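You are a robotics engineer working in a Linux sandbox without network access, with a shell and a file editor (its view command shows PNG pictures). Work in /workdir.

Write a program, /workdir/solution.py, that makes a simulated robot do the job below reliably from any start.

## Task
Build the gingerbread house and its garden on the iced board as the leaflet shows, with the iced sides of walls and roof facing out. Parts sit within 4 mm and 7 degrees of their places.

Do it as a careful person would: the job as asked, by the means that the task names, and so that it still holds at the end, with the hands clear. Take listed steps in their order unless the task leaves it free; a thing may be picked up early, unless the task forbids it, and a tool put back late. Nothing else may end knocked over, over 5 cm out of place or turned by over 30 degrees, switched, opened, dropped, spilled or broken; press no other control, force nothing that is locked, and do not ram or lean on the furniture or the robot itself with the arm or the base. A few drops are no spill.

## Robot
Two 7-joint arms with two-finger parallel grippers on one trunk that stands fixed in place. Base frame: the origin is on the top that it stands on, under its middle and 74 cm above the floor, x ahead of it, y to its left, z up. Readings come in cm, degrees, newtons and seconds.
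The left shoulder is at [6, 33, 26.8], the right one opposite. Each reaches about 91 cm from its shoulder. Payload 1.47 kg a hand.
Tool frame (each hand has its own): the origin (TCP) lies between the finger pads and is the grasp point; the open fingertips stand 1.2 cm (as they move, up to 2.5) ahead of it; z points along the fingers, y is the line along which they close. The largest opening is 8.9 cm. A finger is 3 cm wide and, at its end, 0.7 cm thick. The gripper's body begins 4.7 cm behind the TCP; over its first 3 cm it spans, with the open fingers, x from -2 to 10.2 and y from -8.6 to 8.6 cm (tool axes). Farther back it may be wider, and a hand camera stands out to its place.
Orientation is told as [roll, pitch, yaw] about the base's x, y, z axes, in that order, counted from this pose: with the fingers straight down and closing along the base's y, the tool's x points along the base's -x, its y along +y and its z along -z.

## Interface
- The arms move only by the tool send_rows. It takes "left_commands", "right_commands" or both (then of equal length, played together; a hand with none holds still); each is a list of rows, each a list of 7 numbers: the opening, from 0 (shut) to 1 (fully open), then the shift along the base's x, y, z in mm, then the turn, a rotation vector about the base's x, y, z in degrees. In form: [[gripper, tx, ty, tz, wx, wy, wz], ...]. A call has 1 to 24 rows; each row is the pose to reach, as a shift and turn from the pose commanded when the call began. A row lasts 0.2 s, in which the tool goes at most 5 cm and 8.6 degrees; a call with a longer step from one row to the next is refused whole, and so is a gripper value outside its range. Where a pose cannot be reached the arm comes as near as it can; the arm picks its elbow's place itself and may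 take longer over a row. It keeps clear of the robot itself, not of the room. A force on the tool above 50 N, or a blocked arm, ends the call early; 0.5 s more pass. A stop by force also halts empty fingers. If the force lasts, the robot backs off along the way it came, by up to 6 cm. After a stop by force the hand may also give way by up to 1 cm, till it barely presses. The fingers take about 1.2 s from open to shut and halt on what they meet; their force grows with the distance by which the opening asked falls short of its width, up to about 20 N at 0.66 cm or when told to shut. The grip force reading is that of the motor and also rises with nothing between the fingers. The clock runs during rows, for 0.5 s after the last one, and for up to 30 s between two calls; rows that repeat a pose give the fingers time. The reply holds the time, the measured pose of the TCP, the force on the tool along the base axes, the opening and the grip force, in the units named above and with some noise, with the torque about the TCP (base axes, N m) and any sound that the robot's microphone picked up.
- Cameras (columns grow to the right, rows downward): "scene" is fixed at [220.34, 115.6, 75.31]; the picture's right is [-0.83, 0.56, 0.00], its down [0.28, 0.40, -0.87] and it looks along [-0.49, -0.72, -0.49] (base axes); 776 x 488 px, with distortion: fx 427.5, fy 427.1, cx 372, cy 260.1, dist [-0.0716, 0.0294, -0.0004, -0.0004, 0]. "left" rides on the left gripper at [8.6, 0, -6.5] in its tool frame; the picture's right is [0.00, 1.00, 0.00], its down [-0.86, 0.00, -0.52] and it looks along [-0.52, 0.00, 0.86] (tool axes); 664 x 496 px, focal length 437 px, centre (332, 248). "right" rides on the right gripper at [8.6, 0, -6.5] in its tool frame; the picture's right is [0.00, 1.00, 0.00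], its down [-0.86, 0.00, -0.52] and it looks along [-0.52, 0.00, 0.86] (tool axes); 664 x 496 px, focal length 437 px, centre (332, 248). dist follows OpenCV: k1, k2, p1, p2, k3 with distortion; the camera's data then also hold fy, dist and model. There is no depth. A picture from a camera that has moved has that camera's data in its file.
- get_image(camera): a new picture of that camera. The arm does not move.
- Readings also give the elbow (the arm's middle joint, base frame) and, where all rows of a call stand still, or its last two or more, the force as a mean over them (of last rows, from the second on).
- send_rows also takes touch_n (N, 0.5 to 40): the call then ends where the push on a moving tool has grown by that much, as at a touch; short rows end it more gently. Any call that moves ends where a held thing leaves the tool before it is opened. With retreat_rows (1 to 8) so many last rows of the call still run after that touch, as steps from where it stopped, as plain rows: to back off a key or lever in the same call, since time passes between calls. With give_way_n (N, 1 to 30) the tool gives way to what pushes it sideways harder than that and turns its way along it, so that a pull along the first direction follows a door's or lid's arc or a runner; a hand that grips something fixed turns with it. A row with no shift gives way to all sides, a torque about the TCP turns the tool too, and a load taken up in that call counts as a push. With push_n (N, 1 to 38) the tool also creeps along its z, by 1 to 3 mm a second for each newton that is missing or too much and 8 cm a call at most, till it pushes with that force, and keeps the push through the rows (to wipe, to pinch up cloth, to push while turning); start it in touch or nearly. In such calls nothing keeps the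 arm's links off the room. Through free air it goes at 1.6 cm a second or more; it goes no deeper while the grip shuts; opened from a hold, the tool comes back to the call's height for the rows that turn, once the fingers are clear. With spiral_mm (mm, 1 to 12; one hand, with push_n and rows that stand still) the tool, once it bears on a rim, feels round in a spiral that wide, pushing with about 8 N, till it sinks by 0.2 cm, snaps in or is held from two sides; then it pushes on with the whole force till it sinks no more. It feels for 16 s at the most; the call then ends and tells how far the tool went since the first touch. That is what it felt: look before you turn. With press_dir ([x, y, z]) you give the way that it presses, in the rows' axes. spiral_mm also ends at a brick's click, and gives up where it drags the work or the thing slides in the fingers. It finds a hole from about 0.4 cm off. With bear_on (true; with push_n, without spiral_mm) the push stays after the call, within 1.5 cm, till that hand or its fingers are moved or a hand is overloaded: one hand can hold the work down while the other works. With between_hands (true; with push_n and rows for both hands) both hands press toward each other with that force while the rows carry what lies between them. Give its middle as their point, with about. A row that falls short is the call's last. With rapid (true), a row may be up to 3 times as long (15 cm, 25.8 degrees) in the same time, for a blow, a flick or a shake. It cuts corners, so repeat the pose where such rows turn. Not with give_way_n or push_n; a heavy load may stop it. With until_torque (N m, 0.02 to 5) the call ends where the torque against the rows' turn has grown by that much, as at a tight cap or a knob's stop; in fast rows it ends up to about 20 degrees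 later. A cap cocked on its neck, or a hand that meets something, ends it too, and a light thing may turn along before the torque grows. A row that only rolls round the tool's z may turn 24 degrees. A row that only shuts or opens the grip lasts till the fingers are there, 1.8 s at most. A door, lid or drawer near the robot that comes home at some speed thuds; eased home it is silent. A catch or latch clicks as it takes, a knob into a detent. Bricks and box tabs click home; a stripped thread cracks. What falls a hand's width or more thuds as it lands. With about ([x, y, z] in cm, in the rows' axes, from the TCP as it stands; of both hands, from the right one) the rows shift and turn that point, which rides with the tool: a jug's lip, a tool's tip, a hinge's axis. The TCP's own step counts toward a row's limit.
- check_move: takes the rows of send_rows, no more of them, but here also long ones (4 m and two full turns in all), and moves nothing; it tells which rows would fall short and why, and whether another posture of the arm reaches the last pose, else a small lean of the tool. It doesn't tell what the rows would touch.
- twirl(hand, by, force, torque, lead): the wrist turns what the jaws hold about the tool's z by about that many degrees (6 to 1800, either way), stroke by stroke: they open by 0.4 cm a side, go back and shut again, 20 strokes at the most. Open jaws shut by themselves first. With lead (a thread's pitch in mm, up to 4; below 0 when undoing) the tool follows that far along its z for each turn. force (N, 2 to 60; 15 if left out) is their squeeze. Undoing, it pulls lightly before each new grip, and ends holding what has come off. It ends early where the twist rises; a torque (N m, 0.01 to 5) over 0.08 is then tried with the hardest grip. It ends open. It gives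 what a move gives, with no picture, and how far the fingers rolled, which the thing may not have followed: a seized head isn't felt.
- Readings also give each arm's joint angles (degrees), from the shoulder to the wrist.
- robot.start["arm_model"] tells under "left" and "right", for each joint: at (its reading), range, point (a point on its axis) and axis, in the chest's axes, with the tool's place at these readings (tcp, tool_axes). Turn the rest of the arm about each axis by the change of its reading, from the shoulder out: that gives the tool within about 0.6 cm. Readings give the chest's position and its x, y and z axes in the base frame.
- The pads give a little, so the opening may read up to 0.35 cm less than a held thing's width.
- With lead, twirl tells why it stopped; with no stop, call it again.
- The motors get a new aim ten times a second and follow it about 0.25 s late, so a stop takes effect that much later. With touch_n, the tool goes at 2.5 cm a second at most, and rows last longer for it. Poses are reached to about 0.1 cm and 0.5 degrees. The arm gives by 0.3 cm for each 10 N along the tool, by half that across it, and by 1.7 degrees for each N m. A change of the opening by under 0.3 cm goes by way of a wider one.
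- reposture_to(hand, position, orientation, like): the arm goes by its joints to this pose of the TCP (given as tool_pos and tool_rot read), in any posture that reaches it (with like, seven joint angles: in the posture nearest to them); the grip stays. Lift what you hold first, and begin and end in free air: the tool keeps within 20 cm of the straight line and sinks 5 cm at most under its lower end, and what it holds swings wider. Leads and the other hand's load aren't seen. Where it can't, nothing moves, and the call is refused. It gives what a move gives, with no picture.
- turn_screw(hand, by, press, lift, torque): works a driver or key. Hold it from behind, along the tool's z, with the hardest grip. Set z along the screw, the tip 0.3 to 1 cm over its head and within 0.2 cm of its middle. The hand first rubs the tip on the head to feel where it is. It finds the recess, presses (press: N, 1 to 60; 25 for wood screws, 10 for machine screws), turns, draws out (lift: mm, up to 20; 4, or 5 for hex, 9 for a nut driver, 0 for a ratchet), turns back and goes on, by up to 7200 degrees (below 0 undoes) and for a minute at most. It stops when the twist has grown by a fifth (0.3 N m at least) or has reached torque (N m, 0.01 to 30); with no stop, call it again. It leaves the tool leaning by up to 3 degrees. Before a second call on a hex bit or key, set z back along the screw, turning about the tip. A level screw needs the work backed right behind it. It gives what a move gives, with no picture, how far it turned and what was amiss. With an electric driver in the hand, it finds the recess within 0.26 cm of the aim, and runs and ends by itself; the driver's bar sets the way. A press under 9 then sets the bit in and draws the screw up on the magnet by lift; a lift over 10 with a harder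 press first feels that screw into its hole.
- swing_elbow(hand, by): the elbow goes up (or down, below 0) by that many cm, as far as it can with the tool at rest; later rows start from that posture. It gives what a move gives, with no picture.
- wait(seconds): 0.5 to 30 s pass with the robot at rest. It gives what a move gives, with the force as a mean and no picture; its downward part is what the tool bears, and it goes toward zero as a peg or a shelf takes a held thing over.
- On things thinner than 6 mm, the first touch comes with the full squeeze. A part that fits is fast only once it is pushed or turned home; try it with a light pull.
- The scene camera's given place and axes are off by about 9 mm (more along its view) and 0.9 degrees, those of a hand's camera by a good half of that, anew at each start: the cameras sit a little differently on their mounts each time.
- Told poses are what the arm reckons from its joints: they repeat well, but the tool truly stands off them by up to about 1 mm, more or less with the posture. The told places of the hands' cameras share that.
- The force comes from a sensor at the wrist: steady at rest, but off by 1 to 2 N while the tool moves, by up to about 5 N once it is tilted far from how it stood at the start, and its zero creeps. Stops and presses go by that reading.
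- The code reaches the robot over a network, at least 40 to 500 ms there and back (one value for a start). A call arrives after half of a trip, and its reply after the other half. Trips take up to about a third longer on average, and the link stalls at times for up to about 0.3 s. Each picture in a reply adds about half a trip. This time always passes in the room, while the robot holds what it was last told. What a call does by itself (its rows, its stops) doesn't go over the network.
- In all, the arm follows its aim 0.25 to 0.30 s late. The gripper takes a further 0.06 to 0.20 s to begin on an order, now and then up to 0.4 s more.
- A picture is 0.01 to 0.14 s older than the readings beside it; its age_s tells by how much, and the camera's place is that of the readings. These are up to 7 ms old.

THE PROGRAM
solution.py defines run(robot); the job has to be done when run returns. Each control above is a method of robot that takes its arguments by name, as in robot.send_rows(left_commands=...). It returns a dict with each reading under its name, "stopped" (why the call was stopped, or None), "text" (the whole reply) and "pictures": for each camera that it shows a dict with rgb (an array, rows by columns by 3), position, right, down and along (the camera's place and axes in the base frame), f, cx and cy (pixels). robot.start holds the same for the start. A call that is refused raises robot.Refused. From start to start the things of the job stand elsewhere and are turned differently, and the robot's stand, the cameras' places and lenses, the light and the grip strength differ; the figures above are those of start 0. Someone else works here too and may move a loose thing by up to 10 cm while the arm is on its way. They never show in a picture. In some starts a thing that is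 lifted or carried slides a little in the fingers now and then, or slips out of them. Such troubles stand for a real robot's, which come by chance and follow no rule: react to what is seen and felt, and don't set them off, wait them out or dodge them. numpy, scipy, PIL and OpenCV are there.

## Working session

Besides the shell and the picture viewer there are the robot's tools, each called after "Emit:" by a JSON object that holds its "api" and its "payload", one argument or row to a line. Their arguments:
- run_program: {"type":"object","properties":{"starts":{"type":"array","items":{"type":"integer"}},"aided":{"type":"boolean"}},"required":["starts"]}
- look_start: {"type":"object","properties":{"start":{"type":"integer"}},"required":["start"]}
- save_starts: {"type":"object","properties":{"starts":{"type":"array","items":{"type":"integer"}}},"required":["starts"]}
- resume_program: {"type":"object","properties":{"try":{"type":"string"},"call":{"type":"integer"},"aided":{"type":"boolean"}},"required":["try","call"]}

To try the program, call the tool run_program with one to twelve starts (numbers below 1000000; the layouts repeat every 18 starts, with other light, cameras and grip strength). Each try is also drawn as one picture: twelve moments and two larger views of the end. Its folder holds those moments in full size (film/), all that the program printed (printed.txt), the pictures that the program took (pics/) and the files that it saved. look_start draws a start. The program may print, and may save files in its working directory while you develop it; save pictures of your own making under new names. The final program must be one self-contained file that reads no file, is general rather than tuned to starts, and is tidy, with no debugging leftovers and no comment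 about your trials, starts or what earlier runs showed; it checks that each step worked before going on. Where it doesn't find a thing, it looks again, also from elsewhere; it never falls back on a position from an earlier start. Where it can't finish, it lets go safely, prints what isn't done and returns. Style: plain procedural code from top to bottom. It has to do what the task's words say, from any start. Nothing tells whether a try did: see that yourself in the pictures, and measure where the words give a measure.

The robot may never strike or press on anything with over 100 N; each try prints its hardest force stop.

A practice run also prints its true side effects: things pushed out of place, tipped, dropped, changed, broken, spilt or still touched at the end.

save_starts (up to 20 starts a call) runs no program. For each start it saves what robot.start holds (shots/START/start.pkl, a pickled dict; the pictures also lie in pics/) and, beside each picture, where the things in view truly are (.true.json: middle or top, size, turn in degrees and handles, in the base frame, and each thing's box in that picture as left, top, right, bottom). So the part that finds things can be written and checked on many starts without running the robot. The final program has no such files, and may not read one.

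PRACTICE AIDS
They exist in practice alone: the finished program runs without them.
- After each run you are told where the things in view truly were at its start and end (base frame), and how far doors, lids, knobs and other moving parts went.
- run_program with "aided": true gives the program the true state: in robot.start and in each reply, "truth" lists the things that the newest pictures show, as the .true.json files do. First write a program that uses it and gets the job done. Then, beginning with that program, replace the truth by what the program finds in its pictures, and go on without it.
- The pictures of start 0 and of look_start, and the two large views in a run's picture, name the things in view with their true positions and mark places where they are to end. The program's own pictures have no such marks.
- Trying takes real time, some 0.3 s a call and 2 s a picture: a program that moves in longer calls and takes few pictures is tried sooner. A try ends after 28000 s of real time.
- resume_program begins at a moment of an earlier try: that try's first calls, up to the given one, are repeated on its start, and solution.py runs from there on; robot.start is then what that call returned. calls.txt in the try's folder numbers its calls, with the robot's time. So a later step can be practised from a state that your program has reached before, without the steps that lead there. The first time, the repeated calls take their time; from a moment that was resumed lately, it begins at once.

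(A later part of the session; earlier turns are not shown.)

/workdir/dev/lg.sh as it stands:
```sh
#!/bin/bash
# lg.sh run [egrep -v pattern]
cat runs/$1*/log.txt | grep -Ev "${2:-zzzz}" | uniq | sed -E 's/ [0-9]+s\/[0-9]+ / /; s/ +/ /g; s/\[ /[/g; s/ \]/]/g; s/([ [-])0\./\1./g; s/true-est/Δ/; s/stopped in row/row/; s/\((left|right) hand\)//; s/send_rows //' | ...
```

```bash
cd /workdir && cat src/f_handling.py src/g_job.py dev/debug.py
```

```text
# ---------------------------------------------------------------- taking a part

def steady_squeeze(job, arm):
    readings = [arm.squeeze]
    for _ in range(2):
        note_readings(job, job.robot.wait(seconds=0.5))
        readings.append(arm.squeeze)
    return np.mean(readings)


def holding(job, arm):
    return arm.squeeze > 1.0 or steady_squeeze(job, arm) > 0.5


def grip(job, arm, width, open_gap):
    """Closes the fingers just enough to hold a part. True if they hold it.

    On a thin part the gripper may give its full squeeze, which breaks a cookie, unless the opening
    asked is barely less than the part. Where the fingers stop varies, so this takes several goes.
    """
    if width < 0.65:
        goes = zip(np.linspace(0.01, 0.025, 30), np.linspace(1.9, 0.4, 30).clip(1.1))
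    elif width < 1.3:
        goes = zip(np.linspace(0.06, 0.09, 8), np.linspace(2.2, 1.3, 8))
    else:
        goes = zip((0.18, 0.22, 0.26), (2.5, 2.5, 1.5))
    for k, (short_by, enough) in enumerate(goes):
        set_gap(job, arm, width - short_by)
        if enough - 0.6 < arm.squeeze < 10 and enough < steady_squeeze(job, arm) < 10:
            return abs(arm.gap - width) < 0.25
        set_gap(job, arm, max(open_gap - 0.07 * (k % 5), width + 0.5))
    return False


def still_there(job, view, part):
    """Refines the record of a part from a view just above it. False if it is no longer there."""
    if part.base is not None:
        fit_deck(job, [view], part.base)
    if in_slot(part):
        return agreement([edge_marks(job, view, part, where(part), 7)], 6) > 0.45
    before = where(part)
    agreeing = fit(job, [view], part, (0.3, 0.3, 0.005, 0.02, 0.02, 5), (12, 8, 5, 3))
    return agreeing > 0.45 and close_to(before, where(part), 0.5, 8 if "gumdrop" not in part.kind else 180)


def reach_round(job, move):
    """Brings the open fingers down round a part, looking on the way that it is still there."""
    arm, part, hold = move.arm, move.part, move.hold
    glide(job, arm, backed_off(where(part) @ hold.tool, 6), gap=move.gap + 2, rest=1)
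    if not still_there(job, take_picture(job, arm), part):
        return False
    tool = where(part) @ hold.tool
    glide(job, arm, backed_off(tool, 5), gap=move.gap, rest=1)
    if glide(job, arm, backed_off(tool, 0.6), step=0.35, touch_n=4):
        glide(job, arm, tool, step=0.12, touch_n=3)
    if not close_to(where(arm), tool, 0.25, 2):
        return False
    return in_slot(part) or agreement([edge_marks(job, take_picture(job, arm), part, where(part), 9)], 7) > 0.35


def take(job, move):
    """Picks up a part and lifts it clear. True if the hand then holds it."""
    arm, part, hold = move.arm, move.part, move.hold
    park(job, other_arm(job, arm))
    if not travel(job, arm, move.first[0]):
        return False
    if not (reach_round(job, move) and grip(job, arm, hold.width, move.gap)):
        set_gap(job, arm, max(arm.asked_gap, move.gap))
        glide(job, arm, tool_at(arm, move.first[0]))
        part.lost = True
        return False
    planned, pads = inverse(hold.tool), hold.tool[:3, 3]
    offset = difference(planned, inverse(where(arm)) @ where(part), pads)
    part.base, part.local, part.place = arm, nudged(planned, offset * (1, 0, 1, 0, 1, 0), pads), None
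    arm.held_width = hold.width
    glide(job, arm, *(shift(z=height) @ where(arm) for height in (0.7, 1.5, 6)), step=1.2)
    return True


# ---------------------------------------------------------------- placing a part

IN_HAND_LEEWAY = np.array([0.4, 0.02, 0.4, 0.05, 6, 0.05])
FEELING_ROUND = [[(0, 0)], [(0, 0), (0, 0.08), (0, -0.08)], [(0, 0), (0.08, 0), (-0.08, 0)],
                 [(0.07, 0.07), (-0.07, -0.07)], [(0.07, -0.07), (-0.07, 0.07)], [(0, 0.16), (0, -0.16)],
                 [(0.16, 0), (-0.16, 0)]]


def watch(job, move):
    """Brings the other hand's camera to where it sees the held part from its flat side."""
    arm, part = move.arm, move.part
    hand = SimpleNamespace(shape=hand_shape(round(arm.gap, 1)), base=arm, local=np.eye(4))

    def worth(eye):
        return 8 * share_in_sight(job, eye, part, [hand]) + 8 * min(abs(eye[:3, 2] @ where(arm)[:3, 1]), 0.6)

    arm.bound_for = move.last
    view = look_at(job, other_arm(job, arm), middle_of(part) - 3 * Z, (30, 38, 48), (55, 45, 65), worth)
    arm.bound_for = []
    return view


def measure_hold(job, views, part):
    """Finds how a part sits in the fingers, in which it may have slid or turned."""
    axes, known = where(part.base)[:3, :3], where(part)
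    slid = search(evidence(job, views, part), part.shape, [known], 2 * IN_HAND_LEEWAY * (1, 0, 1, 0, 1, 0), axes)[0][1]
    results = []
    for start, bonus in ((known, 0.05), (slid, 0.0)):
        note_pose(part, start, part.base)
        results.append((fit(job, views, part, IN_HAND_LEEWAY, (10, 6, 4, 3), axes=axes) + bonus, part.local))
    agreeing, part.local = max(results, key=lambda result: result[0])
    return agreeing


def aim(job, move, views):
    """Measures the place and how the part sits in the fingers. Gives the tool's pose at the place."""
    base = job.large[move.spot.base]
    fit_deck(job, views[:1], base)
    for view in views[1:]:
        align(job, view, base)
    measure_hold(job, views, move.part)
    return where(base) @ move.target @ inverse(move.part.local)


def push_home(job, move, tool, offsets):
    """Lowers the part into its place, trying each offset while it meets the rim. True if the hand got down."""
    arm, lift = move.arm, move.spot.lift
    across = unit(where(arm)[:3, 1] * (1, 1, 0))
    for along, aside in offsets:
        aimed = pose(along * np.cross(across, Z) + aside * across) @ tool
        glide(job, arm, shift(z=lift + 0.3) @ aimed, step=0.3, touch_n=4)
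        for force in (1.2, 2.0, 3.0):
            glide(job, arm, shift(z=-0.15) @ aimed, step=0.1, touch_n=force)
            if not 0.2 < where(arm)[2, 3] - tool[2, 3] < lift - 0.35:
                break
        if where(arm)[2, 3] - tool[2, 3] < 0.3 or not holding(job, arm):
            return True
        glide(job, arm, shift(z=tool[2, 3] + lift + 0.4 - where(arm)[2, 3]) @ where(arm))
    return False


def insert(job, move, cameras, tool):
    """Fits the held part into its place, looking again after each miss. True once it is seen to be in."""
    arm, part = move.arm, move.part
    glide(job, arm, shift(z=move.hover) @ tool)
    for offsets in FEELING_ROUND:
        glide(job, arm, shift(z=move.spot.lift + 0.6) @ tool, step=0.4, touch_n=3)
        if not holding(job, arm):
            return False
        tool = aim(job, move, [take_picture(job, one) for one in cameras])
        if push_home(job, move, tool, offsets) and holding(job, arm):
            tool = aim(job, move, [take_picture(job, one) for one in cameras])
            if where(arm)[2, 3] - tool[2, 3] < 0.6:
                return True
            glide(job, arm, shift(z=tool[2, 3] + move.spot.lift + 0.6 - where(arm)[2, 3]) @ where(arm))
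    return False


def put(job, move):
    """Carries the held part to its place, fits it and lets go. True if it went home."""
    arm, part, watcher = move.arm, move.part, other_arm(job, move.arm)
    home = False
    if holding(job, arm) and travel(job, arm, move.last[0]) and holding(job, arm):
        views = [view for view in (watch(job, move), take_picture(job, arm))[::-1] if view is not None]
        home = insert(job, move, [view.arm for view in views], aim(job, move, views))
        if home:
            set_gap(job, arm, move.release)
            part.base = job.large[move.spot.base]
            part.local = min(move.spot.poses, key=lambda frame: sum(apart(frame, move.target)))
            glide(job, arm, backed_off(where(arm), 2.5), step=0.3)
            glide(job, arm, backed_off(where(arm), 5))
            move.views = [take_picture(job, view.arm) for view in views]
        else:
            glide(job, arm, shift(z=tool_at(arm, move.last[0])[2, 3] - where(arm)[2, 3]) @ where(arm), step=1.2)
    if not home and not holding(job, arm):
        note_pose(part, resting(job, part.shape, middle_of(part), turn(X, 90)), None)
        part.lost = True
    park(job, watcher)
    return home
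# ---------------------------------------------------------------- the job

def stopovers(job, part):
    """Places in the racks where a part can stand upright for a new grip."""
    if part.kind == "cane":
        poses = [frame for x, y in RACK_HOLES for frame in either_way(shift(x, y, SLOT_FLOOR), 8)]
        return [place("rack", part.kind, poses, base="garden rack")]
    spots = [(rack, spot) for rack, parts in PACKED.items() for kind, *spot in parts if kind == part.kind]
    spots = spots or [("garden rack", (10, 1, DECK)), ("house rack", (0, -2.5, DECK))]
    return [place("rack", part.kind, either_way(pose(spot), 8 if spot[2] == DECK else 2), DECK - spot[2], base=rack)
            for rack, spot in spots]


def plan_stopover(job, part):
    return next(filter(None, (plan_move(job, part, stopover) for stopover in stopovers(job, part))), None)


def carry_out(job, move):
    return (in_hand(move.part) or take(job, move)) and put(job, move)


def at_place(job, part, spot):
    """Whether the record of a part lies within the task's limits of a place."""
    local = inverse(where(job.board)) @ where(part)
    if "gumdrop" in part.kind:
        return close_to(local, spot.poses[0], 0.4, 180, part.shape.middle) and local[2, 2] > np.cos(np.radians(7))
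    return any(close_to(local, frame, 0.4, 7, part.shape.middle) for frame in spot.poses)


def sits_right(job, part, spot, views):
    """Checks in the views that a part sits at its place; in doubt, it takes a closer look."""
    nominal = part.local
    for view in views:
        align(job, view, job.board)
    right = fit(job, views, part, (0.1, 0.1, 0.1, 1.5, 1.5, 2)) > 0.4 and at_place(job, part, spot)
    if not right:
        part.local = nominal
        part.lost = not examine(job, part)
        right = not part.lost and at_place(job, part, spot)
    if right:
        part.local, part.place = nominal, spot
    else:
        note_pose(part, where(part), None)
        part.place = None
    return right


def next_move(job, spot, regrip):
    """The next move toward filling a place: straight there, or first to where the grip can be changed."""
    parts = [part for part in job.things if part.kind == spot.kind and part.place is None]
    for part in parts:
        if part.lost:
            find(job, part, look_round(job, [middle_of(part)[:2]]))
    parts = [part for part in parts if in_hand(part)] or sorted((p for p in parts if not p.lost), key=in_slot)
    for part in [] if regrip else parts:
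        move = plan_move(job, part, spot)
        if move is not None:
            return move
    return next(filter(None, (plan_stopover(job, part) for part in parts)), None)


def fill(job, spot):
    """Does one step of the leaflet. True once the part is seen to sit at its place."""
    regrip = False
    for _ in range(8):
        move = next_move(job, spot, regrip)
        regrip = False
        if move is not None and carry_out(job, move):
            if move.spot is spot and sits_right(job, move.part, spot, move.views):
                return True
        elif move is not None:
            regrip = in_hand(move.part) and move.spot is spot
    return False


def clear_board(job):
    """Takes stray parts off the board."""
    for part in [thing for thing in job.things if thing.kind in ("chimney", "cane")]:
        for _ in range(3):
            if part.lost:
                find(job, part, look_round(job, [middle_of(part)[:2]]))
            corners = carry(inverse(where(job.board)) @ where(part), part.shape.corners)
            if not in_hand(part) and not (np.abs(corners[:, :2]) < (12.5, 9.5)).all(1).any():
                break
            move = plan_stopover(job, part)
            if move is not None:
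                carry_out(job, move)


def build(job, steps):
    views = survey(job)
    if views is None:
        return
    for kind in ("chimney", "cane", "cane"):
        find(job, add_thing(job, kind, NOWHERE), views)
    clear_board(job)
    for spot in steps:
        if not fill(job, spot):
            return


def run(robot):
    job = SimpleNamespace(robot=robot, arms=[load_arm(robot.start, hand) for hand in ("left", "right")],
                          things=[], large={})
    note_readings(job, robot.start)
    add_thing(job, "trunk", np.eye(4))
    steps = leaflet_steps()
    build(job, steps)
    for arm in job.arms:
        park(job, arm)
    left = [spot.name for spot in steps if not any(thing.place is spot for thing in job.things)]
    print("Not done: " + ", ".join(left) if left else "The house and its garden are built.")


# ======== debug add-on
import pickle, time, traceback, sys
np.set_printoptions(precision=2, suppress=True, linewidth=200)
DBG = SimpleNamespace(job=None, t=0, truth=None, log=[], out=[], t0=time.time(), n=0, skip=False)
NAMES = {'back gable':'gable with window','front gable':'gable with doorway','wall':'side wall cookie','roof':'roof cookie','door':'red door cookie','chimney':'chimney cookie','tree foot':'tree cookie with a foot','tree tip':'tree cookie with a tip','cane':'candy cane','board':'iced board','purple gumdrop':'gumdrop','orange gumdrop':'gumdrop'}
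def say(*a):
    DBG.out.append(f"[{DBG.n} {DBG.t:.0f}s/{time.time()-DBG.t0:.0f} p{len(DBG.log)-1}] " + ' '.join(f'{x:.2f}' if isinstance(x, (float, np.floating)) else str(x) for x in a))
def off(thing):
    T = [t for t in DBG.truth or [] if t['name'] == NAMES.get(thing.kind)]
    if not T: return ''
    t = min(T, key=lambda t: np.linalg.norm(t['centre'] - middle_of(thing)))
    return f"true-est {np.array(t['centre']) - middle_of(thing)} " + f"y{t['yaw']:.0f} t{t['tilt']}"
def state(job):
    idx = lambda b: None if b is None else b.hand if hasattr(b, 'hand') else [k for k, t in enumerate(job.things) if t is b][0]
    return dict(things=[(t.kind, t.local.copy(), idx(t.base), t.place and t.place.name, t.lost) for t in job.things], arms=[dict(vars(a)) for a in job.arms])
def wrap(name, show):
    f = globals()[name]
    def g(*a, **k):
        t = time.process_time(); r = f(*a, **k); t = time.process_time() - t
        m = show(r, *a, **k)
        if m is not None: say(name, *m, *([f'cpu {t:.1f}'] if t > 1 else []))
        return r
    globals()[name] = g
_fit = fit
def fit(job, views, thing, *a, **k):
    s = where(thing); r = _fit(job, views, thing, *a, **k); who = sys._getframe(1).f_code.co_name
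    if who not in ('calibrate', 'pin_down', 'measure_hold'): say('  fit', who, thing.kind, [v.k for v in views], r, difference(s, where(thing), thing.shape.middle), off(thing))
    return r
_tp = take_picture
def take_picture(job, arm):
    v = _tp(job, arm); v.k = len(DBG.log); DBG.job = job
    p = dict(DBG.pic); p['rgb'] = cv2.imencode('.jpg', p['rgb'][..., ::-1], [cv2.IMWRITE_JPEG_QUALITY, 97, cv2.IMWRITE_JPEG_SAMPLING_FACTOR, cv2.IMWRITE_JPEG_SAMPLING_FACTOR_444])[1]
    DBG.log.append(dict(name=sys._getframe(1).f_code.co_name, hand=arm.hand, pic=p, truth=DBG.truth, state=state(job), n=DBG.n))
    return v
wrap('locate', lambda r, views, p, near=None: None if near is not None else (r[0], r[1][:2, 3], angle_about(Z, X, r[1][:3, 0])))
wrap('calibrate', lambda r, job, arm, v: (arm.hand, r, difference(np.eye(4), arm.mount_error), off(job.board)))
wrap('travel', lambda r, job, arm, q: None if r else ('FAILED', arm.hand, arm.posture, q))
wrap('look_at', lambda r, job, arm, spot, *a: None if r else ('NO VIEW', arm.hand, spot))
wrap('pin_down', lambda r, job, v, p: (p.kind, r, middle_of(p), where(p)[2, :3], off(p)))
wrap('plan_move', lambda m, job, p, s, *a: ('=====', s.name, *((m.arm.hand, m.hold.cost, m.cost, m.total, 'gap', m.gap, m.release, 'hover', m.hover) if m else ['NONE'])))
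wrap('take', lambda r, job, m: (r, m.arm.squeeze, off(m.part)))
wrap('push_home', lambda r, job, m, tool, o: (r, difference(tool, where(m.arm))[:3],  off(m.part)))
wrap('sits_right', lambda r, job, p, s, v: (r, off(p)))
wrap('still_there', lambda r, job, v, p: None if r else (r, off(p)))
wrap('reach_round', lambda r, job, m: None if r else (r, off(m.part)))
wrap('find', lambda r, job, p, v: (p.kind, 'LOST') if p.lost else None)
_grip = grip
def grip(job, arm, *a):
    n = DBG.n; r = _grip(job, arm, *a); say('  grip', r, 'calls', DBG.n - n, arm.gap, arm.asked_gap, arm.squeeze); return r
_mh = measure_hold
def measure_hold(job, views, part):
    s = part.local; r = _mh(job, views, part); say('  hold', [v.k for v in views], r, difference(s, part.local)[[0, 2, 4]], off(part)); return r
_fill = fill
def fill(job, spot):
    if DBG.skip and spot.kind in ('roof', 'chimney'): return True
    r = _fill(job, spot); say('FILL', spot.name, r)
    if not r: print('FAILED', spot.name); DBG.skip = True
    return True
wrap('put', lambda r, job, m: (r, off(m.part)))
_run = run
def run(robot):
    def spy(name):
        f = getattr(robot, name)
        def g(**k):
            DBG.n += 1
            try: r = f(**k)
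            except robot.Refused as e: say('REFUSED', name, str(e)[:150]); raise
            DBG.t = r.get('time_s', DBG.t); T = r.get('truth')
            if T: DBG.truth = T['things'] if isinstance(T, dict) else T
            if name == 'get_image': DBG.pic = r['pictures'][k['camera']]
            h = k.get('hand') or ('left' if 'left_commands' in k else 'right')
            extra = [l for l in r['text'].split('\n') if 'sound' in l.lower() or 'heard' in l.lower()]
            if r.get('stopped') or extra: say('    stop', name, h, r.get(h + '_tool_pos'), r.get(h + '_wrist_force'), r.get(h + '_finger_gap'), r.get(h + '_grasp_force'), str(r.get('stopped')).split(';')[0].replace('the force on the tool changed by as much as was asked', 'touch')[:140], extra or '')
            if name == 'reposture_to':
                dq = np.abs(np.array(r[h + '_joint angles']) - k['like']).max()
                if dq > 15: say('    posture off', h, dq)
            return r
        setattr(robot, name, g)
    for n in ('send_rows', 'reposture_to', 'get_image', 'wait'): spy(n)
    try: _run(robot)
    except Exception: say(traceback.format_exc()); print(traceback.format_exc()[-600:])
    say('END'); print(DBG.out[-1])
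    open('log.txt', 'w').write('\n'.join(DBG.out) + '\n')
    pickle.dump(dict(log=DBG.log, end=DBG.job and state(DBG.job)), open('log.pkl', 'wb'))
```

```bash
cd /workdir && dev/lg.sh 018_start13 "fit |locate" | awk '/left roof/,/FILL chimney|FILL right roof/' | head -70
```

```text
[212 p69] plan_move ===== left roof right 1.00 1.20 2.13 gap 2.10 2.10 hover 2.20
[222 p70] grip True calls 3 .68 .64 3.30
[223 p70] take True 3.10 Δ [.03 .1 .04] y77 t1
[228 p72] hold [72, 71] .87 [.12 -.12 .39] Δ [.01 -.01 .] y-84 t49
[232 p74] hold [73, 74] .92 [-.02 -.01 -.04] Δ [.01 -.01 -.02] y-84 t49
[234 p74] stop right [45.37, -1.76, 11.96] [-.6, .6, 1.9] .72 3.10 row 18 : touch 
[234 p74] push_home True [.01 .03 .04] Δ [-.06 .03 .01] y-84 t49
[236 p76] hold [75, 76] .55 [.09 .06 .] Δ [.01 .08 .08] y-84 t49
[242 p78] put True Δ [-.1 .06 .02] y-85 t50 cpu 2.1
[242 p78] sits_right True Δ [-.1 .06 .02] y-85 t50
[242 p78] FILL left roof True
[242 p78] plan_move ===== right roof left .00 3.63 5.13 gap 2.10 1.20 hover 2.20
[252 p79] grip True calls 3 .72 .64 3.30
[253 p79] take True 2.90 Δ [.07 .13 .02] y77 t1
[257 p81] hold [81, 80] .68 [-.24 -.07 .31] Δ [.13 -.04 .03] y95 t37
[261 p83] hold [82, 83] .65 [-.02 .07 .17] Δ [.15 -.09 .12] y96 t38
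[263 p83] stop left [47.62, -1.67, 12.97] [-1.1, .9, .1] .72 3.30 row 18 : touch 
[263 p83] push_home True [.03 -.01 -.14] Δ [.11 -.11 .03] y96 t38
[265 p85] hold [84, 85] .51 [-.02 .04 -.38] Δ [.12 -.1 .09] y96 t38
[271 p87] put True Δ [.08 -.07 .05] y96 t50 cpu 2.0
[271 p87] sits_right True Δ [.08 -.07 .05] y96 t50
[271 p87] FILL right roof True
```

```bash
cd /workdir && ls runs/018_start13/ && cat runs/018_start13/printed.txt | head -30
```

```text
calls.txt
film
film.png
log.pkl
log.txt
pics
printed.txt
solution.py
FAILED left candy cane
FAILED right candy cane
Not done: left candy cane, right candy cane
[733 1268s/1942 p207] END
```

```bash
cd /workdir && dev/lg.sh 018_start13 "fit |locate" | awk '/FILL right roof/,0' | grep -Ev "gumdrop" | head -120; grep -i -E "sound|heard|crack|thud" runs/018_start*/log.txt | cut -c1-260 | head -30
```

```text
[271 p87] FILL right roof True
[271 p87] plan_move ===== chimney left .00 .00 .80 gap 3.96 3.96 hover 2.20
[281 p89] grip True calls 3 2.56 2.38 4.20
[282 p89] take True 5.30 Δ [.05 . .06] y-99 t0
[286 p91] hold [91, 90] .80 [.11 -.06 1.54] Δ [.12 -.01 -.] y-174 t1
[290 p93] hold [92, 93] .70 [-.04 . -.09] Δ [.13 -.07 .02] y-174 t2
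[292 p93] stop left [45.64, -1.48, 16.1] [-1.2, -1.4, -.4] 2.56 4.80 row 17 : touch 
[292 p93] push_home True [-.04 .04 .02] Δ [.08 -.05 -.03] y-174 t2
[294 p95] hold [94, 95] .81 [-.08 .05 -.27] Δ [. -.05 .02] y-174 t2
[300 p97] put True Δ [.03 -.01 -.05] y-174 t1 cpu 1.9
[300 p97] sits_right True Δ [.03 -.01 -.05] y-174 t1
[300 p97] FILL chimney True
[300 p97] plan_move ===== left tree foot left .00 .00 .84 gap 2.00 2.00 hover 2.20
[323 p98] grip True calls 17 .61 .59 1.50
[324 p98] take True 1.80 Δ [.04 .07 .02] y89 t1
[330 p100] hold [100, 99] .76 [-.04 -.12 -1.79] Δ [-.11 -.04 -.13] y-174 t1
[334 p102] hold [101, 102] .84 [.01 .13 2.86] Δ [-.01 -.02 .01] y-174 t2
[336 p102] stop left [37.22, -10.34, 6.6] [-1.0, -1.5, -.3] .61 1.90 row 6 : touch 
[337 p102] push_home False [-.04 .01 1.66] Δ [.06 -.03 -.06] y-174 t1
[340 p104] hold [103, 104] .70 [.05 -.05 -.46] Δ [-.02 -.01 -.08] y-174 t1
[342 p104] stop left [37.19, -10.33, 6.31] [-1.2, -1.3, -.4] .61 1.40 row 10 : touch 
[343 p104] stop left [37.18, -10.39, 5.59] [-1.4, -.9, .0] .61 1.70 row 10 : touch 
[343 p104] push_home True [.02 -.03 .06] Δ [-.01 .05 -.07] y-174 t0
[345 p106] hold [105, 106] .74 [-.09 -.11 -3.24] Δ [-.09 .04 -.17] y-174 t0
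[351 p108] put True Δ [.01 .01 .01] y-174 t0 cpu 2.3
[351 p108] sits_right True Δ [.01 .01 .01] y-174 t0
[351 p108] FILL left tree foot True
[351 p108] plan_move ===== right tree foot left .00 .00 1.11 gap 2.00 2.00 hover 2.20
[366 p109] grip True calls 7 .61 .59 2.70
[367 p109] take True 2.30 Δ [.07 -.02 .02] y89 t1
[372 p111] hold [111, 110] .83 [-.04 -.13 -1.56] Δ [-. .05 -.2] y-174 t1
[376 p113] hold [112, 113] .76 [-. .18 1.21] Δ [.08 .05 .01] y-174 t2
[378 p113] stop left [56.11, -8.41, 5.52] [-1.5, -1.3, .0] .61 2.50 row 16 : touch 
[378 p113] push_home True [. .05 -.06] Δ [.04 .1 .04] y-175 t0
[380 p115] hold [114, 115] .84 [.07 -.1 1.02] Δ [.02 .09 -.06] y-175 t0
[386 p117] put True Δ [.03 .14 -.02] y-175 t0 cpu 1.8
[386 p117] sits_right True Δ [.03 .14 -.02] y-175 t0
[386 p117] FILL right tree foot True
[386 p117] plan_move ===== left tree tip left .00 1.46 2.53 gap 2.00 2.00 hover 5.75
[403 p118] grip True calls 11 .61 .59 2.60
[404 p118] take True 2.40 Δ [.04 -.05 .08] y89 t1
[409 p120] hold [120, 119] .85 [.04 -.16 -1.81] Δ [.02 .08 -.09] y-84 t1
[413 p122] hold [121, 122] .68 [-.02 .02 1.01] Δ [-.01 .03 -.14] y-85 t2
[417 p122] stop left [37.45, -12.3, 6.05] [-1.6, -1.4, .5] .61 2.90 row 4 : touch 
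[417 p122] push_home True [.1 .06 .11] Δ [.07 .03 -.15] y-84 t0
[419 p124] hold [123, 124] .60 [.07 -.06 -.12] Δ [.06 .11 -.22] y-84 t0
[425 p126] put True Δ [.17 .05 .02] y-84 t0 cpu 2.0
[425 p126] sits_right True Δ [.17 .05 .02] y-84 t0
[425 p126] FILL left tree tip True
[425 p126] plan_move ===== right tree tip right .50 1.96 3.01 gap 2.00 2.00 hover 5.75
[458 p127] grip True calls 25 .61 .58 2.10
[459 p127] take True 2.20 Δ [.04 -.01 -.05] y89 t1
[464 p129] hold [129, 128] .85 [-.33 -.05 -3.67] Δ [-.01 .12 -.09] y96 t0
[468 p131] hold [130, 131] .84 [.19 . 1.95] Δ [-. -.04 -.1] y96 t3
[472 p131] stop right [56.38, -10.61, 6.0] [-.1, .1, .0] .61 1.90 row 5 : touch 
[472 p131] push_home True [.01 -.03 .05] Δ [.06 .03 -.09] y96 t1
[474 p133] hold [132, 133] .69 [.02 .02 .02] Δ [.03 .01 -.07] y96 t1
[480 p135] put True Δ [.06 .02 .] y96 t0 cpu 2.4
[480 p135] sits_right True Δ [.06 .02 .] y96 t0
[480 p135] FILL right tree tip True
[480 p135] plan_move ===== left candy cane NONE
[480 p135] plan_move ===== rack NONE
[480 p135] plan_move ===== left candy cane NONE
[480 p135] plan_move ===== rack NONE
[480 p135] plan_move ===== left candy cane NONE
[480 p135] plan_move ===== left candy cane NONE
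[480 p135] plan_move ===== rack NONE
[480 p135] plan_move ===== left candy cane NONE
[480 p135] plan_move ===== rack NONE
[480 p135] plan_move ===== left candy cane NONE
[480 p135] plan_move ===== rack NONE
[480 p135] plan_move ===== left candy cane NONE
[480 p135] plan_move ===== rack NONE
[480 p135] plan_move ===== left candy cane NONE
[480 p135] plan_move ===== rack NONE
[480 p135] plan_move ===== left candy cane NONE
[480 p135] plan_move ===== rack NONE
[480 p135] FILL left candy cane False
[480 p135] plan_move ===== right candy cane NONE
[480 p135] plan_move ===== rack NONE
[480 p135] plan_move ===== right candy cane NONE
[480 p135] plan_move ===== rack NONE
[480 p135] plan_move ===== right candy cane NONE
[480 p135] plan_move ===== rack NONE
[480 p135] plan_move ===== right candy cane NONE
[480 p135] plan_move ===== rack NONE
[480 p135] plan_move ===== right candy cane NONE
[480 p135] plan_move ===== rack NONE
[480 p135] plan_move ===== right candy cane NONE
[480 p135] plan_move ===== rack NONE
[480 p135] plan_move ===== right candy cane NONE
[480 p135] plan_move ===== right candy cane NONE
[480 p135] plan_move ===== rack NONE
[480 p135] plan_move ===== right candy cane NONE
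[480 p135] plan_move ===== rack NONE
[480 p135] FILL right candy cane False
[491 p137] grip True calls 3 1.81 1.62 5.10
[492 p137] take True 4.30 Δ [.09 -.04 -.01] y89 t0
[493 p137] posture off left 15.62
[498 p139] hold [139, 138] .85 [.03 -.1 -4.82] Δ [.06 .09 -.1] y6 t0
[502 p141] hold [140, 141] .71 [.03 .1 1.85] Δ [.07 .02 -.05] y6 t5
[504 p141] stop left [41.58, -13.04, 4.51] [-1.6, -1.5, .4] 1.81 4.50 row 17 : touch 
[504 p141] push_home True [-.02 -.03 .05] Δ [.07 .08 .] y5 t2
[506 p143] hold [142, 143] .48 [-.92 -.67 -46.07] Δ [.06 .17 -.17] y5 t2
[508 p143] stop left [41.45, -12.05, 5.38] [-1.6, -1.8, 1.6] 1.84 4.80 row 7 : touch ['heard: crash']
[510 p145] hold [144, 145] .64 [.47 .56 20.04] Δ [.05 .12 -.05] y8 t8
[512 p145] stop left [41.54, -11.87, 4.97] [-2.0, -1.6, .4] 1.84 4.40 row 8 : touch 
[515 p145] stop left [41.51, -11.73, 5.64] [-2.4, -1.7, .6] 1.84 4.40 row 2 : touch 
[518 p145] stop left [41.65, -11.79, 5.56] [-2.2, -1.9, .8] 1.84 4.70 row 3 : touch 
[519 p145] push_home False [.09 -.03 1.59] Δ [.07 .16 -.] y8 t8
[522 p147] hold [146, 147] .75 [-.04 -.05 1.74] Δ [.08 .05 -.01] y8 t8
[524 p147] stop left [41.59, -11.93, 5.6] [-2.4, -2.0, .4] 1.84 4.30 row 2 : touch 
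[527 p147] stop left [41.59, -11.88, 5.01] [-2.3, -1.8, .4] 1.84 4.40 row 8 : touch 
[530 p147] stop left [41.59, -11.97, 4.98] [-2.3, -1.7, .5] 1.84 4.80 row 9 : touch 
[531 p147] push_home False [-.02 -.06 1.57] Δ [.17 .08 -.01] y8 t6
[534 p149] hold [148, 149] .80 [.01 .03 -.09] Δ [.11 .11 -.05] y8 t6
[536 p149] stop left [41.51, -11.88, 5.24] [-2.5, -1.8, .3] 1.84 4.40 row 6 : touch 
[539 p149] stop left [41.66, -11.99, 4.98] [-2.5, -1.9, .4] 1.84 3.80 row 8 : touch 
[540 p149] push_home False [.07 -.06 1.56] Δ [.09 .09 .] y8 t6
[543 p151] hold [150, 151] .80 [-.01 -.01 -.07] Δ [.15 .07 -.06] y8 t6
runs/018_start1/log.txt:[364 593s/784 p109]     stop send_rows right [39.2, 1.32, 13.15] [1.5, -0.6, -0.8] 0.68 2.40 None ['heard: crash']
runs/018_start13/log.txt:[508 927s/1377 p143]     stop send_rows left [41.45, -12.05, 5.38] [-1.6, -1.8, 1.6] 1.84 4.80 stopped in row 7 (left hand): touch ['heard: crash']
```

View /workdir/runs/018_start13/film.png

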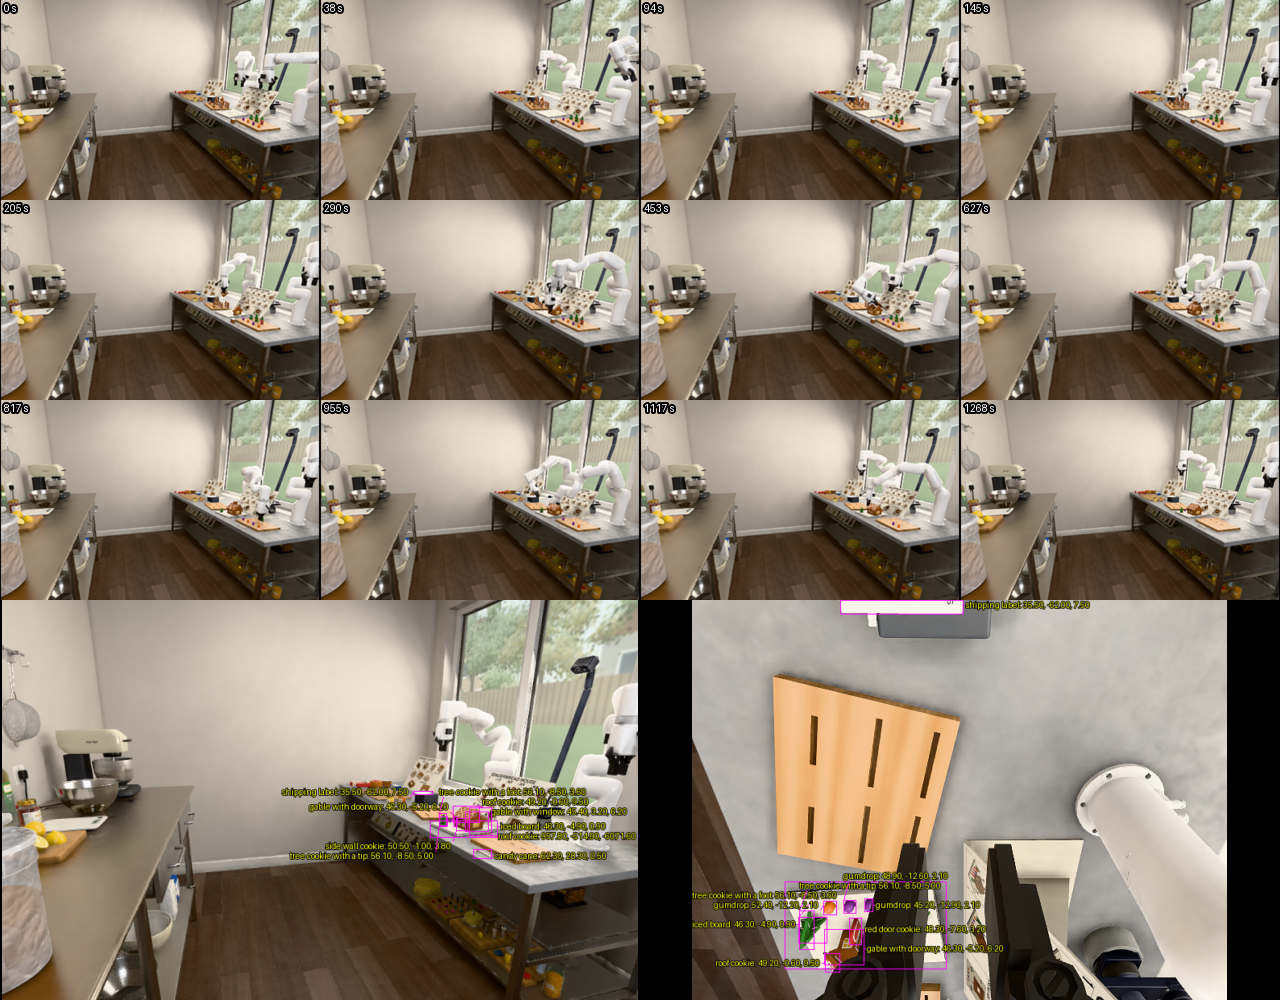

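```bash
cd /workdir && dev/lg.sh 018_start1/ "fit |locate" 2>/dev/null | head -1; cat runs/018_start1/log.txt | grep -Ev "fit |locate" | sed -E 's/ [0-9]+s\/[0-9]+ / /; s/ +/ /g; s/\[ /[/g; s/ \]/]/g; s/([ [-])0\./\1./g; s/true-est/Δ/; s/stopped in row/row/; s/\((left|right) hand\)//; s/send_rows //' | cut -c1-170 | awk '/left roof/,/FILL right roof/' | head -60
```

```text
[267 p77] plan_move ===== left roof right .50 .70 1.85 gap 2.10 2.10 hover 2.20
[277 p78] grip True calls 3 .72 .64 2.60
[278 p78] take True 2.50 Δ [-.02 .18 .09] y84 t1
[283 p80] hold [80, 79] .71 [.12 -.15 .45] Δ [.21 -.21 -.02] y0 t49
[287 p82] hold [81, 82] .72 [.79 .23 -.71] Δ [-.72 -.14 .06] y0 t49
[289 p82] stop right [38.31, 1.42, 11.77] [.4, -.1, .4] .72 2.30 row 17 : touch 
[289 p82] push_home True [.01 . -.12] Δ [-.68 -.13 .09] y0 t50
[291 p84] hold [83, 84] .65 [-.59 -.12 -.49] Δ [-.11 -.11 .14] y0 t50
[297 p86] put True Δ [-.66 -.16 .06] y0 t50 cpu 2.7
[301 p88] pin_down roof False [38.58 -1.24 9.47] [-. -.76 -.65] Δ [.12 -.06 .03] y0 t50 cpu 1.8
[301 p88] sits_right False Δ [.12 -.06 .03] y0 t50 cpu 2.9
[307 p91] pin_down roof False [37.31 -.46 .8] [-.28 -.09 .96] Δ [1.39 -.84 8.7] y0 t50 cpu 2.0
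[335 p104] find roof LOST cpu 7.6
[335 p104] plan_move ===== left roof right .00 .20 1.47 gap 2.10 2.10 hover 2.20
[352 p105] grip True calls 11 .72 .63 2.70
[353 p105] take True 2.10 Δ [.03 .28 .24] y85 t1
[357 p107] hold [107, 106] .73 [.26 -.41 .57] Δ [.1 -.31 -.05] y0 t49
[359 p107] stop right [39.3, 1.34, 14.4] [1.2, -1.0, 1.6] .72 2.20 row 2 : touch 
[361 p109] hold [108, 109] .64 [-.03 -. -.03] Δ [.08 -.3 -.07] y0 t49
[362 p109] stop right [39.28, 1.34, 14.4] [.7, -1.2, 1.1] .68 1.60 row 3 : touch 
[363 p109] stop right [39.29, 1.33, 14.4] [.8, -.8, .3] .68 1.80 row 3 : touch 
[364 p109] stop right [39.2, 1.32, 13.15] [1.5, -.6, -.8] .68 2.40 None ['heard: crash']
[364 p109] push_home False [-.04 -.02 1.46] Δ [.2 -.26 -.04] y0 t49
[367 p111] hold [110, 111] .68 [-.03 .23 .29] Δ [.15 -.02 .06] y0 t49
[369 p111] stop right [39.32, 1.36, 11.73] [1.1, .1, -.1] .72 2.10 row 17 : touch 
[369 p111] push_home True [-.01 . -.06] Δ [.22 -.08 .08] y0 t50
[371 p113] hold [112, 113] .44 [-.02 -.03 -2.11] Δ [.1 -.14 .1] y0 t50
[377 p115] put True Δ [.25 -.12 .08] y0 t50 cpu 3.0
[377 p115] sits_right True Δ [.25 -.12 .08] y0 t50
[377 p115] FILL left roof True
[409 p129] find roof LOST cpu 3.3
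[441 p143] find roof LOST cpu 3.4
[473 p157] find roof LOST cpu 3.3
[505 p171] find roof LOST cpu 2.9
[537 p185] find roof LOST cpu 4.1
[569 p199] find roof LOST cpu 4.6
[601 p213] find roof LOST cpu 4.6
[633 p227] find roof LOST cpu 3.9
[633 p227] FILL right roof False
```

```bash
cd /workdir && for r in 4 5; do echo "#### $r"; dev/lg.sh 018_start$r "fit |locate" | awk '/left candy/,/FILL right candy/' | awk '!s[$0]++' | head -70; done
```

```text
#### 4
[497 p141] plan_move ===== left candy cane NONE
[497 p141] plan_move ===== rack left .00 .00 3.70 gap 2.36 2.36 hover 2.20 cpu 1.5
[507 p143] grip True calls 3 .95 .90 3.70
[508 p143] take True 4.10 Δ [.07 -.13 -.07] y27 t90
[512 p145] hold [145, 144] .80 [.05 .04 .72] Δ [. -.03 .09] y0 t0
[516 p147] hold [146, 147] .79 [.01 -.12 -.44] Δ [.03 -.12 .11] y0 t1
[518 p147] stop left [38.48, 37.94, 5.48] [-.3, .2, -.9] .95 3.60 row 18 : touch 
[518 p147] push_home True [-. .04 -.01] Δ [-.04 -.13 .05] y0 t1
[520 p149] hold [148, 149] .81 [-.06 . -.47] Δ [-.05 -.12 .11] y0 t1
[526 p151] put True Δ [.22 .01 -.06] y0 t5 cpu 2.1
[526 p151] plan_move ===== left candy cane left .00 .00 .97 gap 2.36 2.36 hover 2.20
[560 p153] grip True calls 27 .95 .87 1.50
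[561 p153] take True 1.70 Δ [-.18 -.03 -.04] y-2 t4
[566 p155] hold [155, 154] .42 [-.4 -.45 -3.21] Δ [-. .05 -.41] y-90 t4
[570 p157] hold [156, 157] .39 [-.12 .07 -.63] Δ [.08 -.11 -.32] y-89 t1
[572 p157] stop left [40.42, -17.36, 8.47] [.0, .0, .3] .95 1.40 row 14 : touch 
[573 p157] stop left [40.42, -17.28, 8.32] [-.1, -.1, -.3] .95 1.20 row 4 : touch 
[573 p157] push_home True [.02 .04 .17] Δ [.01 -.12 -.11] y-90 t1
[575 p159] hold [158, 159] .44 [-1.53 2.44 -3.38] Δ [.03 -1.26 2.49] y-90 t1
[581 p161] put True Δ [.01 -.28 -.03] y-89 t5 cpu 2.7
[581 p161] sits_right True Δ [.01 -.28 -.03] y-89 t5
[581 p161] FILL left candy cane True
[581 p161] plan_move ===== right candy cane NONE
[581 p161] plan_move ===== rack left .00 .60 3.69 gap 1.86 2.36 hover 2.20 cpu 1.9
[589 p162] stop left [32.71, 23.54, 3.12] [.1, -.1, -.2] 1.85 .10 row 6 : touch 
[595 p163] grip True calls 5 .92 .90 2.30
[596 p163] take True 2.90 Δ [.11 .13 -.] y165 t90
[600 p165] hold [165, 164] .82 [.05 .03 .95] Δ [.02 -.08 .13] y0 t0
[604 p167] hold [166, 167] .83 [-.01 -.05 -.19] Δ [.03 -.1 .15] y0 t1
[606 p167] stop left [38.49, 38.16, 5.38] [-.3, .6, -1.2] .92 2.20 row 18 : touch 
[606 p167] push_home True [.01 -. -.14] Δ [.04 -.08 .17] y0 t1
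[608 p169] hold [168, 169] .85 [.04 -.05 -.75] Δ [.05 -.07 .12] y0 t1
[614 p171] put True Δ [.24 -.19 -.05] y0 t5 cpu 1.4
[614 p171] plan_move ===== right candy cane left .00 .00 1.43 gap 2.36 2.36 hover 2.20
[617 p172] still_there False Δ [-.17 .02 -.05] y0 t5
[617 p172] reach_round False Δ [-.17 .02 -.05] y0 t5
[619 p172] take False .00 Δ [-.17 .02 -.05] y0 t5
[643 p182] pin_down cane False [8.3 47.91 -2.25] [-.56 -.15 .82] Δ [31.4 -12.51 6.85] y0 t5
[648 p184] pin_down cane False [38.46 39.99 -1.02] [-.33 .23 .92] Δ [1.24 -4.59 5.62] y0 t5
[666 p192] pin_down cane False [41.04 38.41 .12] [-.36 -.16 .92] Δ [-1.34 -3.01 4.48] y0 t5
[670 p194] pin_down cane False [38.62 37.71 -1.33] [-.34 -.18 .92] Δ [1.08 -2.31 5.93] y0 t5
[670 p194] find cane LOST cpu 10.0
[676 p196] posture off right 15.41
[693 p204] pin_down cane False [9.11 46.47 -2.39] [-.09 -.09 -.99] Δ [30.59 -11.07 6.99] y0 t5
[698 p206] pin_down cane False [37.51 39.08 -.28] [-.47 .18 .86] Δ [2.19 -3.68 4.88] y0 t5
[716 p214] pin_down cane False [39.23 38.38 .4] [-.11 -.46 -.88] Δ [.47 -2.98 4.2] y0 t5
[716 p214] find cane LOST cpu 8.8
[722 p216] posture off right 15.51
[741 p224] pin_down cane False [9.88 46.4 -1.24] [-.16 .57 .81] Δ [29.82 -11. 5.84] y0 t5
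[748 p226] pin_down cane False [40.65 39.47 -2.25] [-.23 .26 .94] Δ [-.95 -4.07 6.85] y0 t5
[761 p232] find cane LOST cpu 8.2
[768 p234] posture off right 15.41
[785 p242] pin_down cane False [10.12 46.18 -2.43] [-.53 -.19 .82] Δ [29.58 -10.78 7.03] y0 t5
[790 p244] pin_down cane False [37.48 39.2 -.49] [-.49 .15 .86] Δ [2.22 -3.8 5.09] y0 t5
[794 p246] pin_down cane False [36.95 32.61 .19] [-.18 .39 -.9] Δ [2.75 2.79 4.41] y0 t5
[807 p252] find cane LOST cpu 9.2
[814 p254] posture off right 15.71
[832 p262] pin_down cane False [7.92 49.25 -1.28] [-.14 .07 .99] Δ [31.78 -13.85 5.88] y0 t5
[837 p264] pin_down cane False [37.77 38.96 -.09] [-.51 .11 .86] Δ [1.93 -3.56 4.69] y0 t5
[855 p272] pin_down cane False [39.45 37.75 -.65] [.22 .33 -.92] Δ [.25 -2.35 5.25] y0 t5
[855 p272] find cane LOST cpu 9.4
[861 p274] posture off right 15.41
[880 p282] pin_down cane False [9.1 46.4 -1.83] [-.31 -.51 .81] Δ [30.6 -11. 6.43] y0 t5
[887 p284] pin_down cane False [40.81 39.79 -2.25] [-.24 .25 .94] Δ [-1.11 -4.39 6.85] y0 t5
[891 p286] pin_down cane False [38.9 31.42 -.42] [-.27 .25 .93] Δ [.8 3.98 5.02] y0 t5
[909 p294] pin_down cane False [39.49 38.41 -.23] [.32 .22 -.92] Δ [.21 -3.01 4.83] y0 t5
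[909 p294] find cane LOST cpu 10.8
[909 p294] FILL right candy cane False
#### 5
[580 p153] plan_move ===== left candy cane NONE
[580 p153] plan_move ===== rack NONE cpu 1.9
[580 p153] plan_move ===== rack left .00 .00 1.28 gap 2.36 2.36 hover 2.20 cpu 1.5
[594 p155] grip True calls 7 .95 .89 4.30
[595 p155] take True 4.40 Δ [.12 .06 -.02] y145 t90
[600 p157] hold [157, 156] .79 [.09 -.1 -.42] Δ [-.06 -.02 .06] y0 t0
[604 p159] hold [158, 159] .80 [. .04 .18] Δ [-.03 . .03] y0 t0
[606 p159] stop left [38.51, 37.83, 5.4] [.3, .7, .6] .95 3.70 row 17 : touch 
[606 p159] push_home True [.03 -.01 .03] Δ [.02 -.04 .04] y0 t0
[608 p161] hold [160, 161] .83 [-.07 -.08 -.8] Δ [.03 -.08 .09] y0 t0
[614 p163] put True Δ [.04 .04 .08] y0 t0 cpu 2.3
[614 p163] plan_move ===== left candy cane NONE
[614 p163] plan_move ===== left candy cane left .00 .00 .83 gap 2.36 2.36 hover 2.20
[645 p165] grip True calls 23 .95 .87 1.40
[646 p165] take True 1.50 Δ [-.02 .03 .1] y0 t2
[651 p167] hold [167, 166] .53 [-.07 -.07 -3.1] Δ [.03 .15 .04] y-90 t2
[655 p169] hold [168, 169] .54 [.01 .07 -.14] Δ [.08 .18 .07] y-90 t1
[657 p169] stop left [34.96, -13.63, 8.46] [.3, .7, 1.1] .95 1.70 row 17 : touch 
[657 p169] push_home True [-. -.02 -.09] Δ [.07 .25 .1] y-90 t1
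[659 p171] hold [170, 171] .53 [. .08 .45] Δ [.07 .12 .17] y-90 t1
[665 p173] put True Δ [-.05 -.17 -.08] y-90 t5 cpu 1.7
[665 p173] sits_right True Δ [-.05 -.17 -.08] y-90 t5
[665 p173] FILL left candy cane True
[665 p173] plan_move ===== right candy cane NONE
[665 p173] plan_move ===== rack NONE cpu 1.3
[665 p173] FILL right candy cane False
```

```bash
cd /workdir && cat > dev/lg.sh <<'EOF'
#!/bin/bash
# lg.sh run [egrep -v pattern]
cat runs/$1/log.txt | grep -Ev "${2:-zzzz}" | sed -E 's/ [0-9]+s\/[0-9]+ / /; s/ +/ /g; s/\[ /[/g; s/ \]/]/g; s/([ [-])0\./\1./g; s/true-est/Δ/; s/stopped in row/row/; s/\((left|right) hand\)//; s/send_rows //; s/ cpu [0-9.]+//; s/ : touch//; s/plan_move //; s/, / /g' | awk '!s[$0]++' | cut -c1-170
EOF
for r in 9 12; do echo "#### $r"; dev/lg.sh 018_start$r "fit |locate" | awk '/left candy/,/FILL right candy/' | head -48; done
```

```text
#### 9
[542 p145] ===== left candy cane NONE
[542 p145] ===== rack NONE
[542 p145] ===== rack left .00 .00 1.24 gap 2.36 2.36 hover 2.20
[552 p147] grip True calls 3 .96 .90 4.60
[553 p147] take True 4.40 Δ [.1 -.06 .02] y170 t90
[558 p149] hold [149 148] .84 [-.07 -.05 -.27] Δ [-.04 -.14 .07] y2 t0
[562 p151] hold [150 151] .79 [-.02 -.07 -.17] Δ [-.06 -.14 .1] y3 t0
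[564 p151] stop left [38.05 37.97 5.36] [1.3 .6 -1.3] .96 3.40 row 17 
[564 p151] push_home True [.01 .02 -.02] Δ [-.01 -.13 .14] y2 t0
[566 p153] hold [152 153] .81 [.02 -. -.53] Δ [-.06 -.1 .13] y2 t0
[572 p155] put True Δ [.07 -.1 .11] y2 t0
[572 p155] ===== left candy cane NONE
[572 p155] ===== left candy cane left .00 .00 .77 gap 2.36 2.36 hover 2.20
[609 p157] grip True calls 29 .96 .87 1.80
[610 p157] take True 1.60 Δ [.12 -.03 .06] y3 t4
[615 p159] hold [159 158] .55 [-.02 -.41 -3.12] Δ [.02 .05 -.37] y-90 t4
[619 p161] hold [160 161] .44 [.14 .12 1.65] Δ [.01 -.03 -.17] y-90 t0
[621 p161] stop left [38.2 -10.25 9.55] [.3 -.3 .4] .96 1.50 row 4 
[622 p161] push_home False [.03 .01 1.6] Δ [-. .01 -.27] y-90 t3
[625 p163] hold [162 163] .44 [-1.59 1.98 -7.76] Δ [.03 -.93 1.98] y-90 t2
[627 p163] push_home True [-.03 -.02 -.16] Δ [.03 -.71 2.05] y-90 t5
[629 p165] hold [164 165] .40 [1.44 -.19 9.11] Δ [.02 .03 1.52] y-90 t5
[635 p167] put True Δ [-8.67 .99 -4.18] y167 t90
[640 p169] pin_down cane False [39.83 -10.13 2.89] [-.24 .34 .91] Δ [-10.33 .23 -2.39] y167 t90
[640 p169] sits_right False Δ [-10.33 .23 -2.39] y167 t90
[646 p172] pin_down cane True [29.46 -9.76 .46] [. -1. .] Δ [.04 -.14 .04] y167 t90
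[646 p172] ===== left candy cane NONE
[646 p172] ===== rack NONE
[646 p172] FILL left candy cane False
[646 p172] ===== right candy cane NONE
[646 p172] FILL right candy cane False
#### 12
[700 p191] ===== left candy cane NONE
[700 p191] ===== rack left .00 .00 1.62 gap 2.36 2.36 hover 2.20
[710 p193] grip True calls 3 .95 .90 3.50
[711 p193] take True 3.80 Δ [-.05 -.08 -.06] y48 t90
[715 p195] hold [195 194] .81 [-. .06 -.11] Δ [-.03 -.01 .03] y0 t0
[719 p197] hold [196 197] .81 [-.01 -.11 -.58] Δ [-.07 -.05 .06] y0 t0
[721 p197] stop left [38.59 37.93 5.32] [.8 -.2 -.1] .95 3.90 row 17 
[721 p197] push_home True [.05 -.01 -.] Δ [-.05 -.02 .09] y0 t1
[723 p199] hold [198 199] .82 [-.02 .03 .02] Δ [-.05 -. .12] y0 t1
[729 p201] put True Δ [.13 -.05 .14] y0 t1
[729 p201] ===== left candy cane left .00 .00 .79 gap 2.36 2.36 hover 2.20
[760 p203] grip True calls 23 .95 .88 1.20
[761 p203] take True 1.80 Δ [.08 .02 .05] y-1 t4
[767 p205] hold [205 204] .62 [-.03 -.36 -2.72] Δ [-.04 .08 -.3] y-83 t5
[771 p207] hold [206 207] .49 [-.18 .21 -3.35] Δ [-.06 .18 -.01] y-83 t2
[773 p207] push_home True [.01 -.03 -.05] Δ [.04 .17 .04] y-83 t0
[775 p209] hold [208 209] .56 [.28 -.02 2.26] Δ [.05 .29 -.05] y-83 t0
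[781 p211] put True Δ [.11 -.09 -.1] y-83 t5
[781 p211] sits_right True Δ [.11 -.09 -.1] y-83 t5
[781 p211] FILL left candy cane True
[781 p211] ===== right candy cane NONE
[781 p211] ===== rack left .00 .00 3.34 gap 2.36 2.36 hover 2.20
[818 p213] grip False calls 30 2.25 2.22 .10
[820 p213] take False .00 Δ [-.08 -.14 .03] y78 t90
[821 p213] REFUSED reposture_to it found no way there; nothing moved
[828 p216] pin_down cane True [29.83 38.54 .51] [-. -1. -.] Δ [-.03 -.14 -.01] y78 t90
[828 p216] ===== right candy cane NONE
[828 p216] ===== rack left .50 .50 3.71 gap 2.36 2.36 hover 2.20
[861 p218] grip False calls 26 2.25 2.22 .00
[863 p218] take False .00 Δ [-.05 -.08 -.01] y78 t90
[872 p221] pin_down cane True [29.73 38.54 .49] [-. -1. -.] Δ [-.03 -.14 .01] y78 t90
[872 p221] ===== right candy cane NONE
[872 p221] ===== rack left .00 .00 3.27 gap 2.36 2.36 hover 2.20
[878 p222] stop left [28.68 37.71 2.84] [.2 .2 -.5] 2.35 .00 row 5 
[894 p223] grip True calls 15 .95 .88 2.20
[895 p223] take True 1.90 Δ [-.04 -.01 -.] y78 t90
[900 p225] hold [225 224] .80 [-.03 .03 .35] Δ [.06 -.08 .05] y-180 t1
[904 p227] hold [226 227] .78 [-.04 .03 -.17] Δ [.05 .03 .03] y-180 t1
[906 p227] stop left [38.52 37.93 5.47] [1.4 .5 -.8] .95 2.60 row 17 
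[906 p227] push_home True [.03 .02 .05] Δ [.13 .02 .11] y-180 t2
[908 p229] hold [228 229] .83 [.14 .16 2.37] Δ [.14 .04 .02] y-180 t1
[914 p231] put True Δ [-.13 .06 .03] y-179 t5
[914 p231] ===== right candy cane left .50 .50 2.13 gap 2.36 2.36 hover 2.20
[939 p233] grip True calls 17 .95 .87 2.00
[940 p233] take True 1.10 Δ [.12 -.03 .02] y-180 t5
[946 p235] hold [235 234] .45 [.18 -.31 -1.37] Δ [-.08 .04 -.33] y98 t4
[950 p237] hold [236 237] .30 [-.01 -.15 -1.39] Δ [-.06 .12 -.54] y98 t6
[952 p237] stop left [35.33 4.49 9.34] [.5 .5 -1.2] .95 .90 row 3 
```

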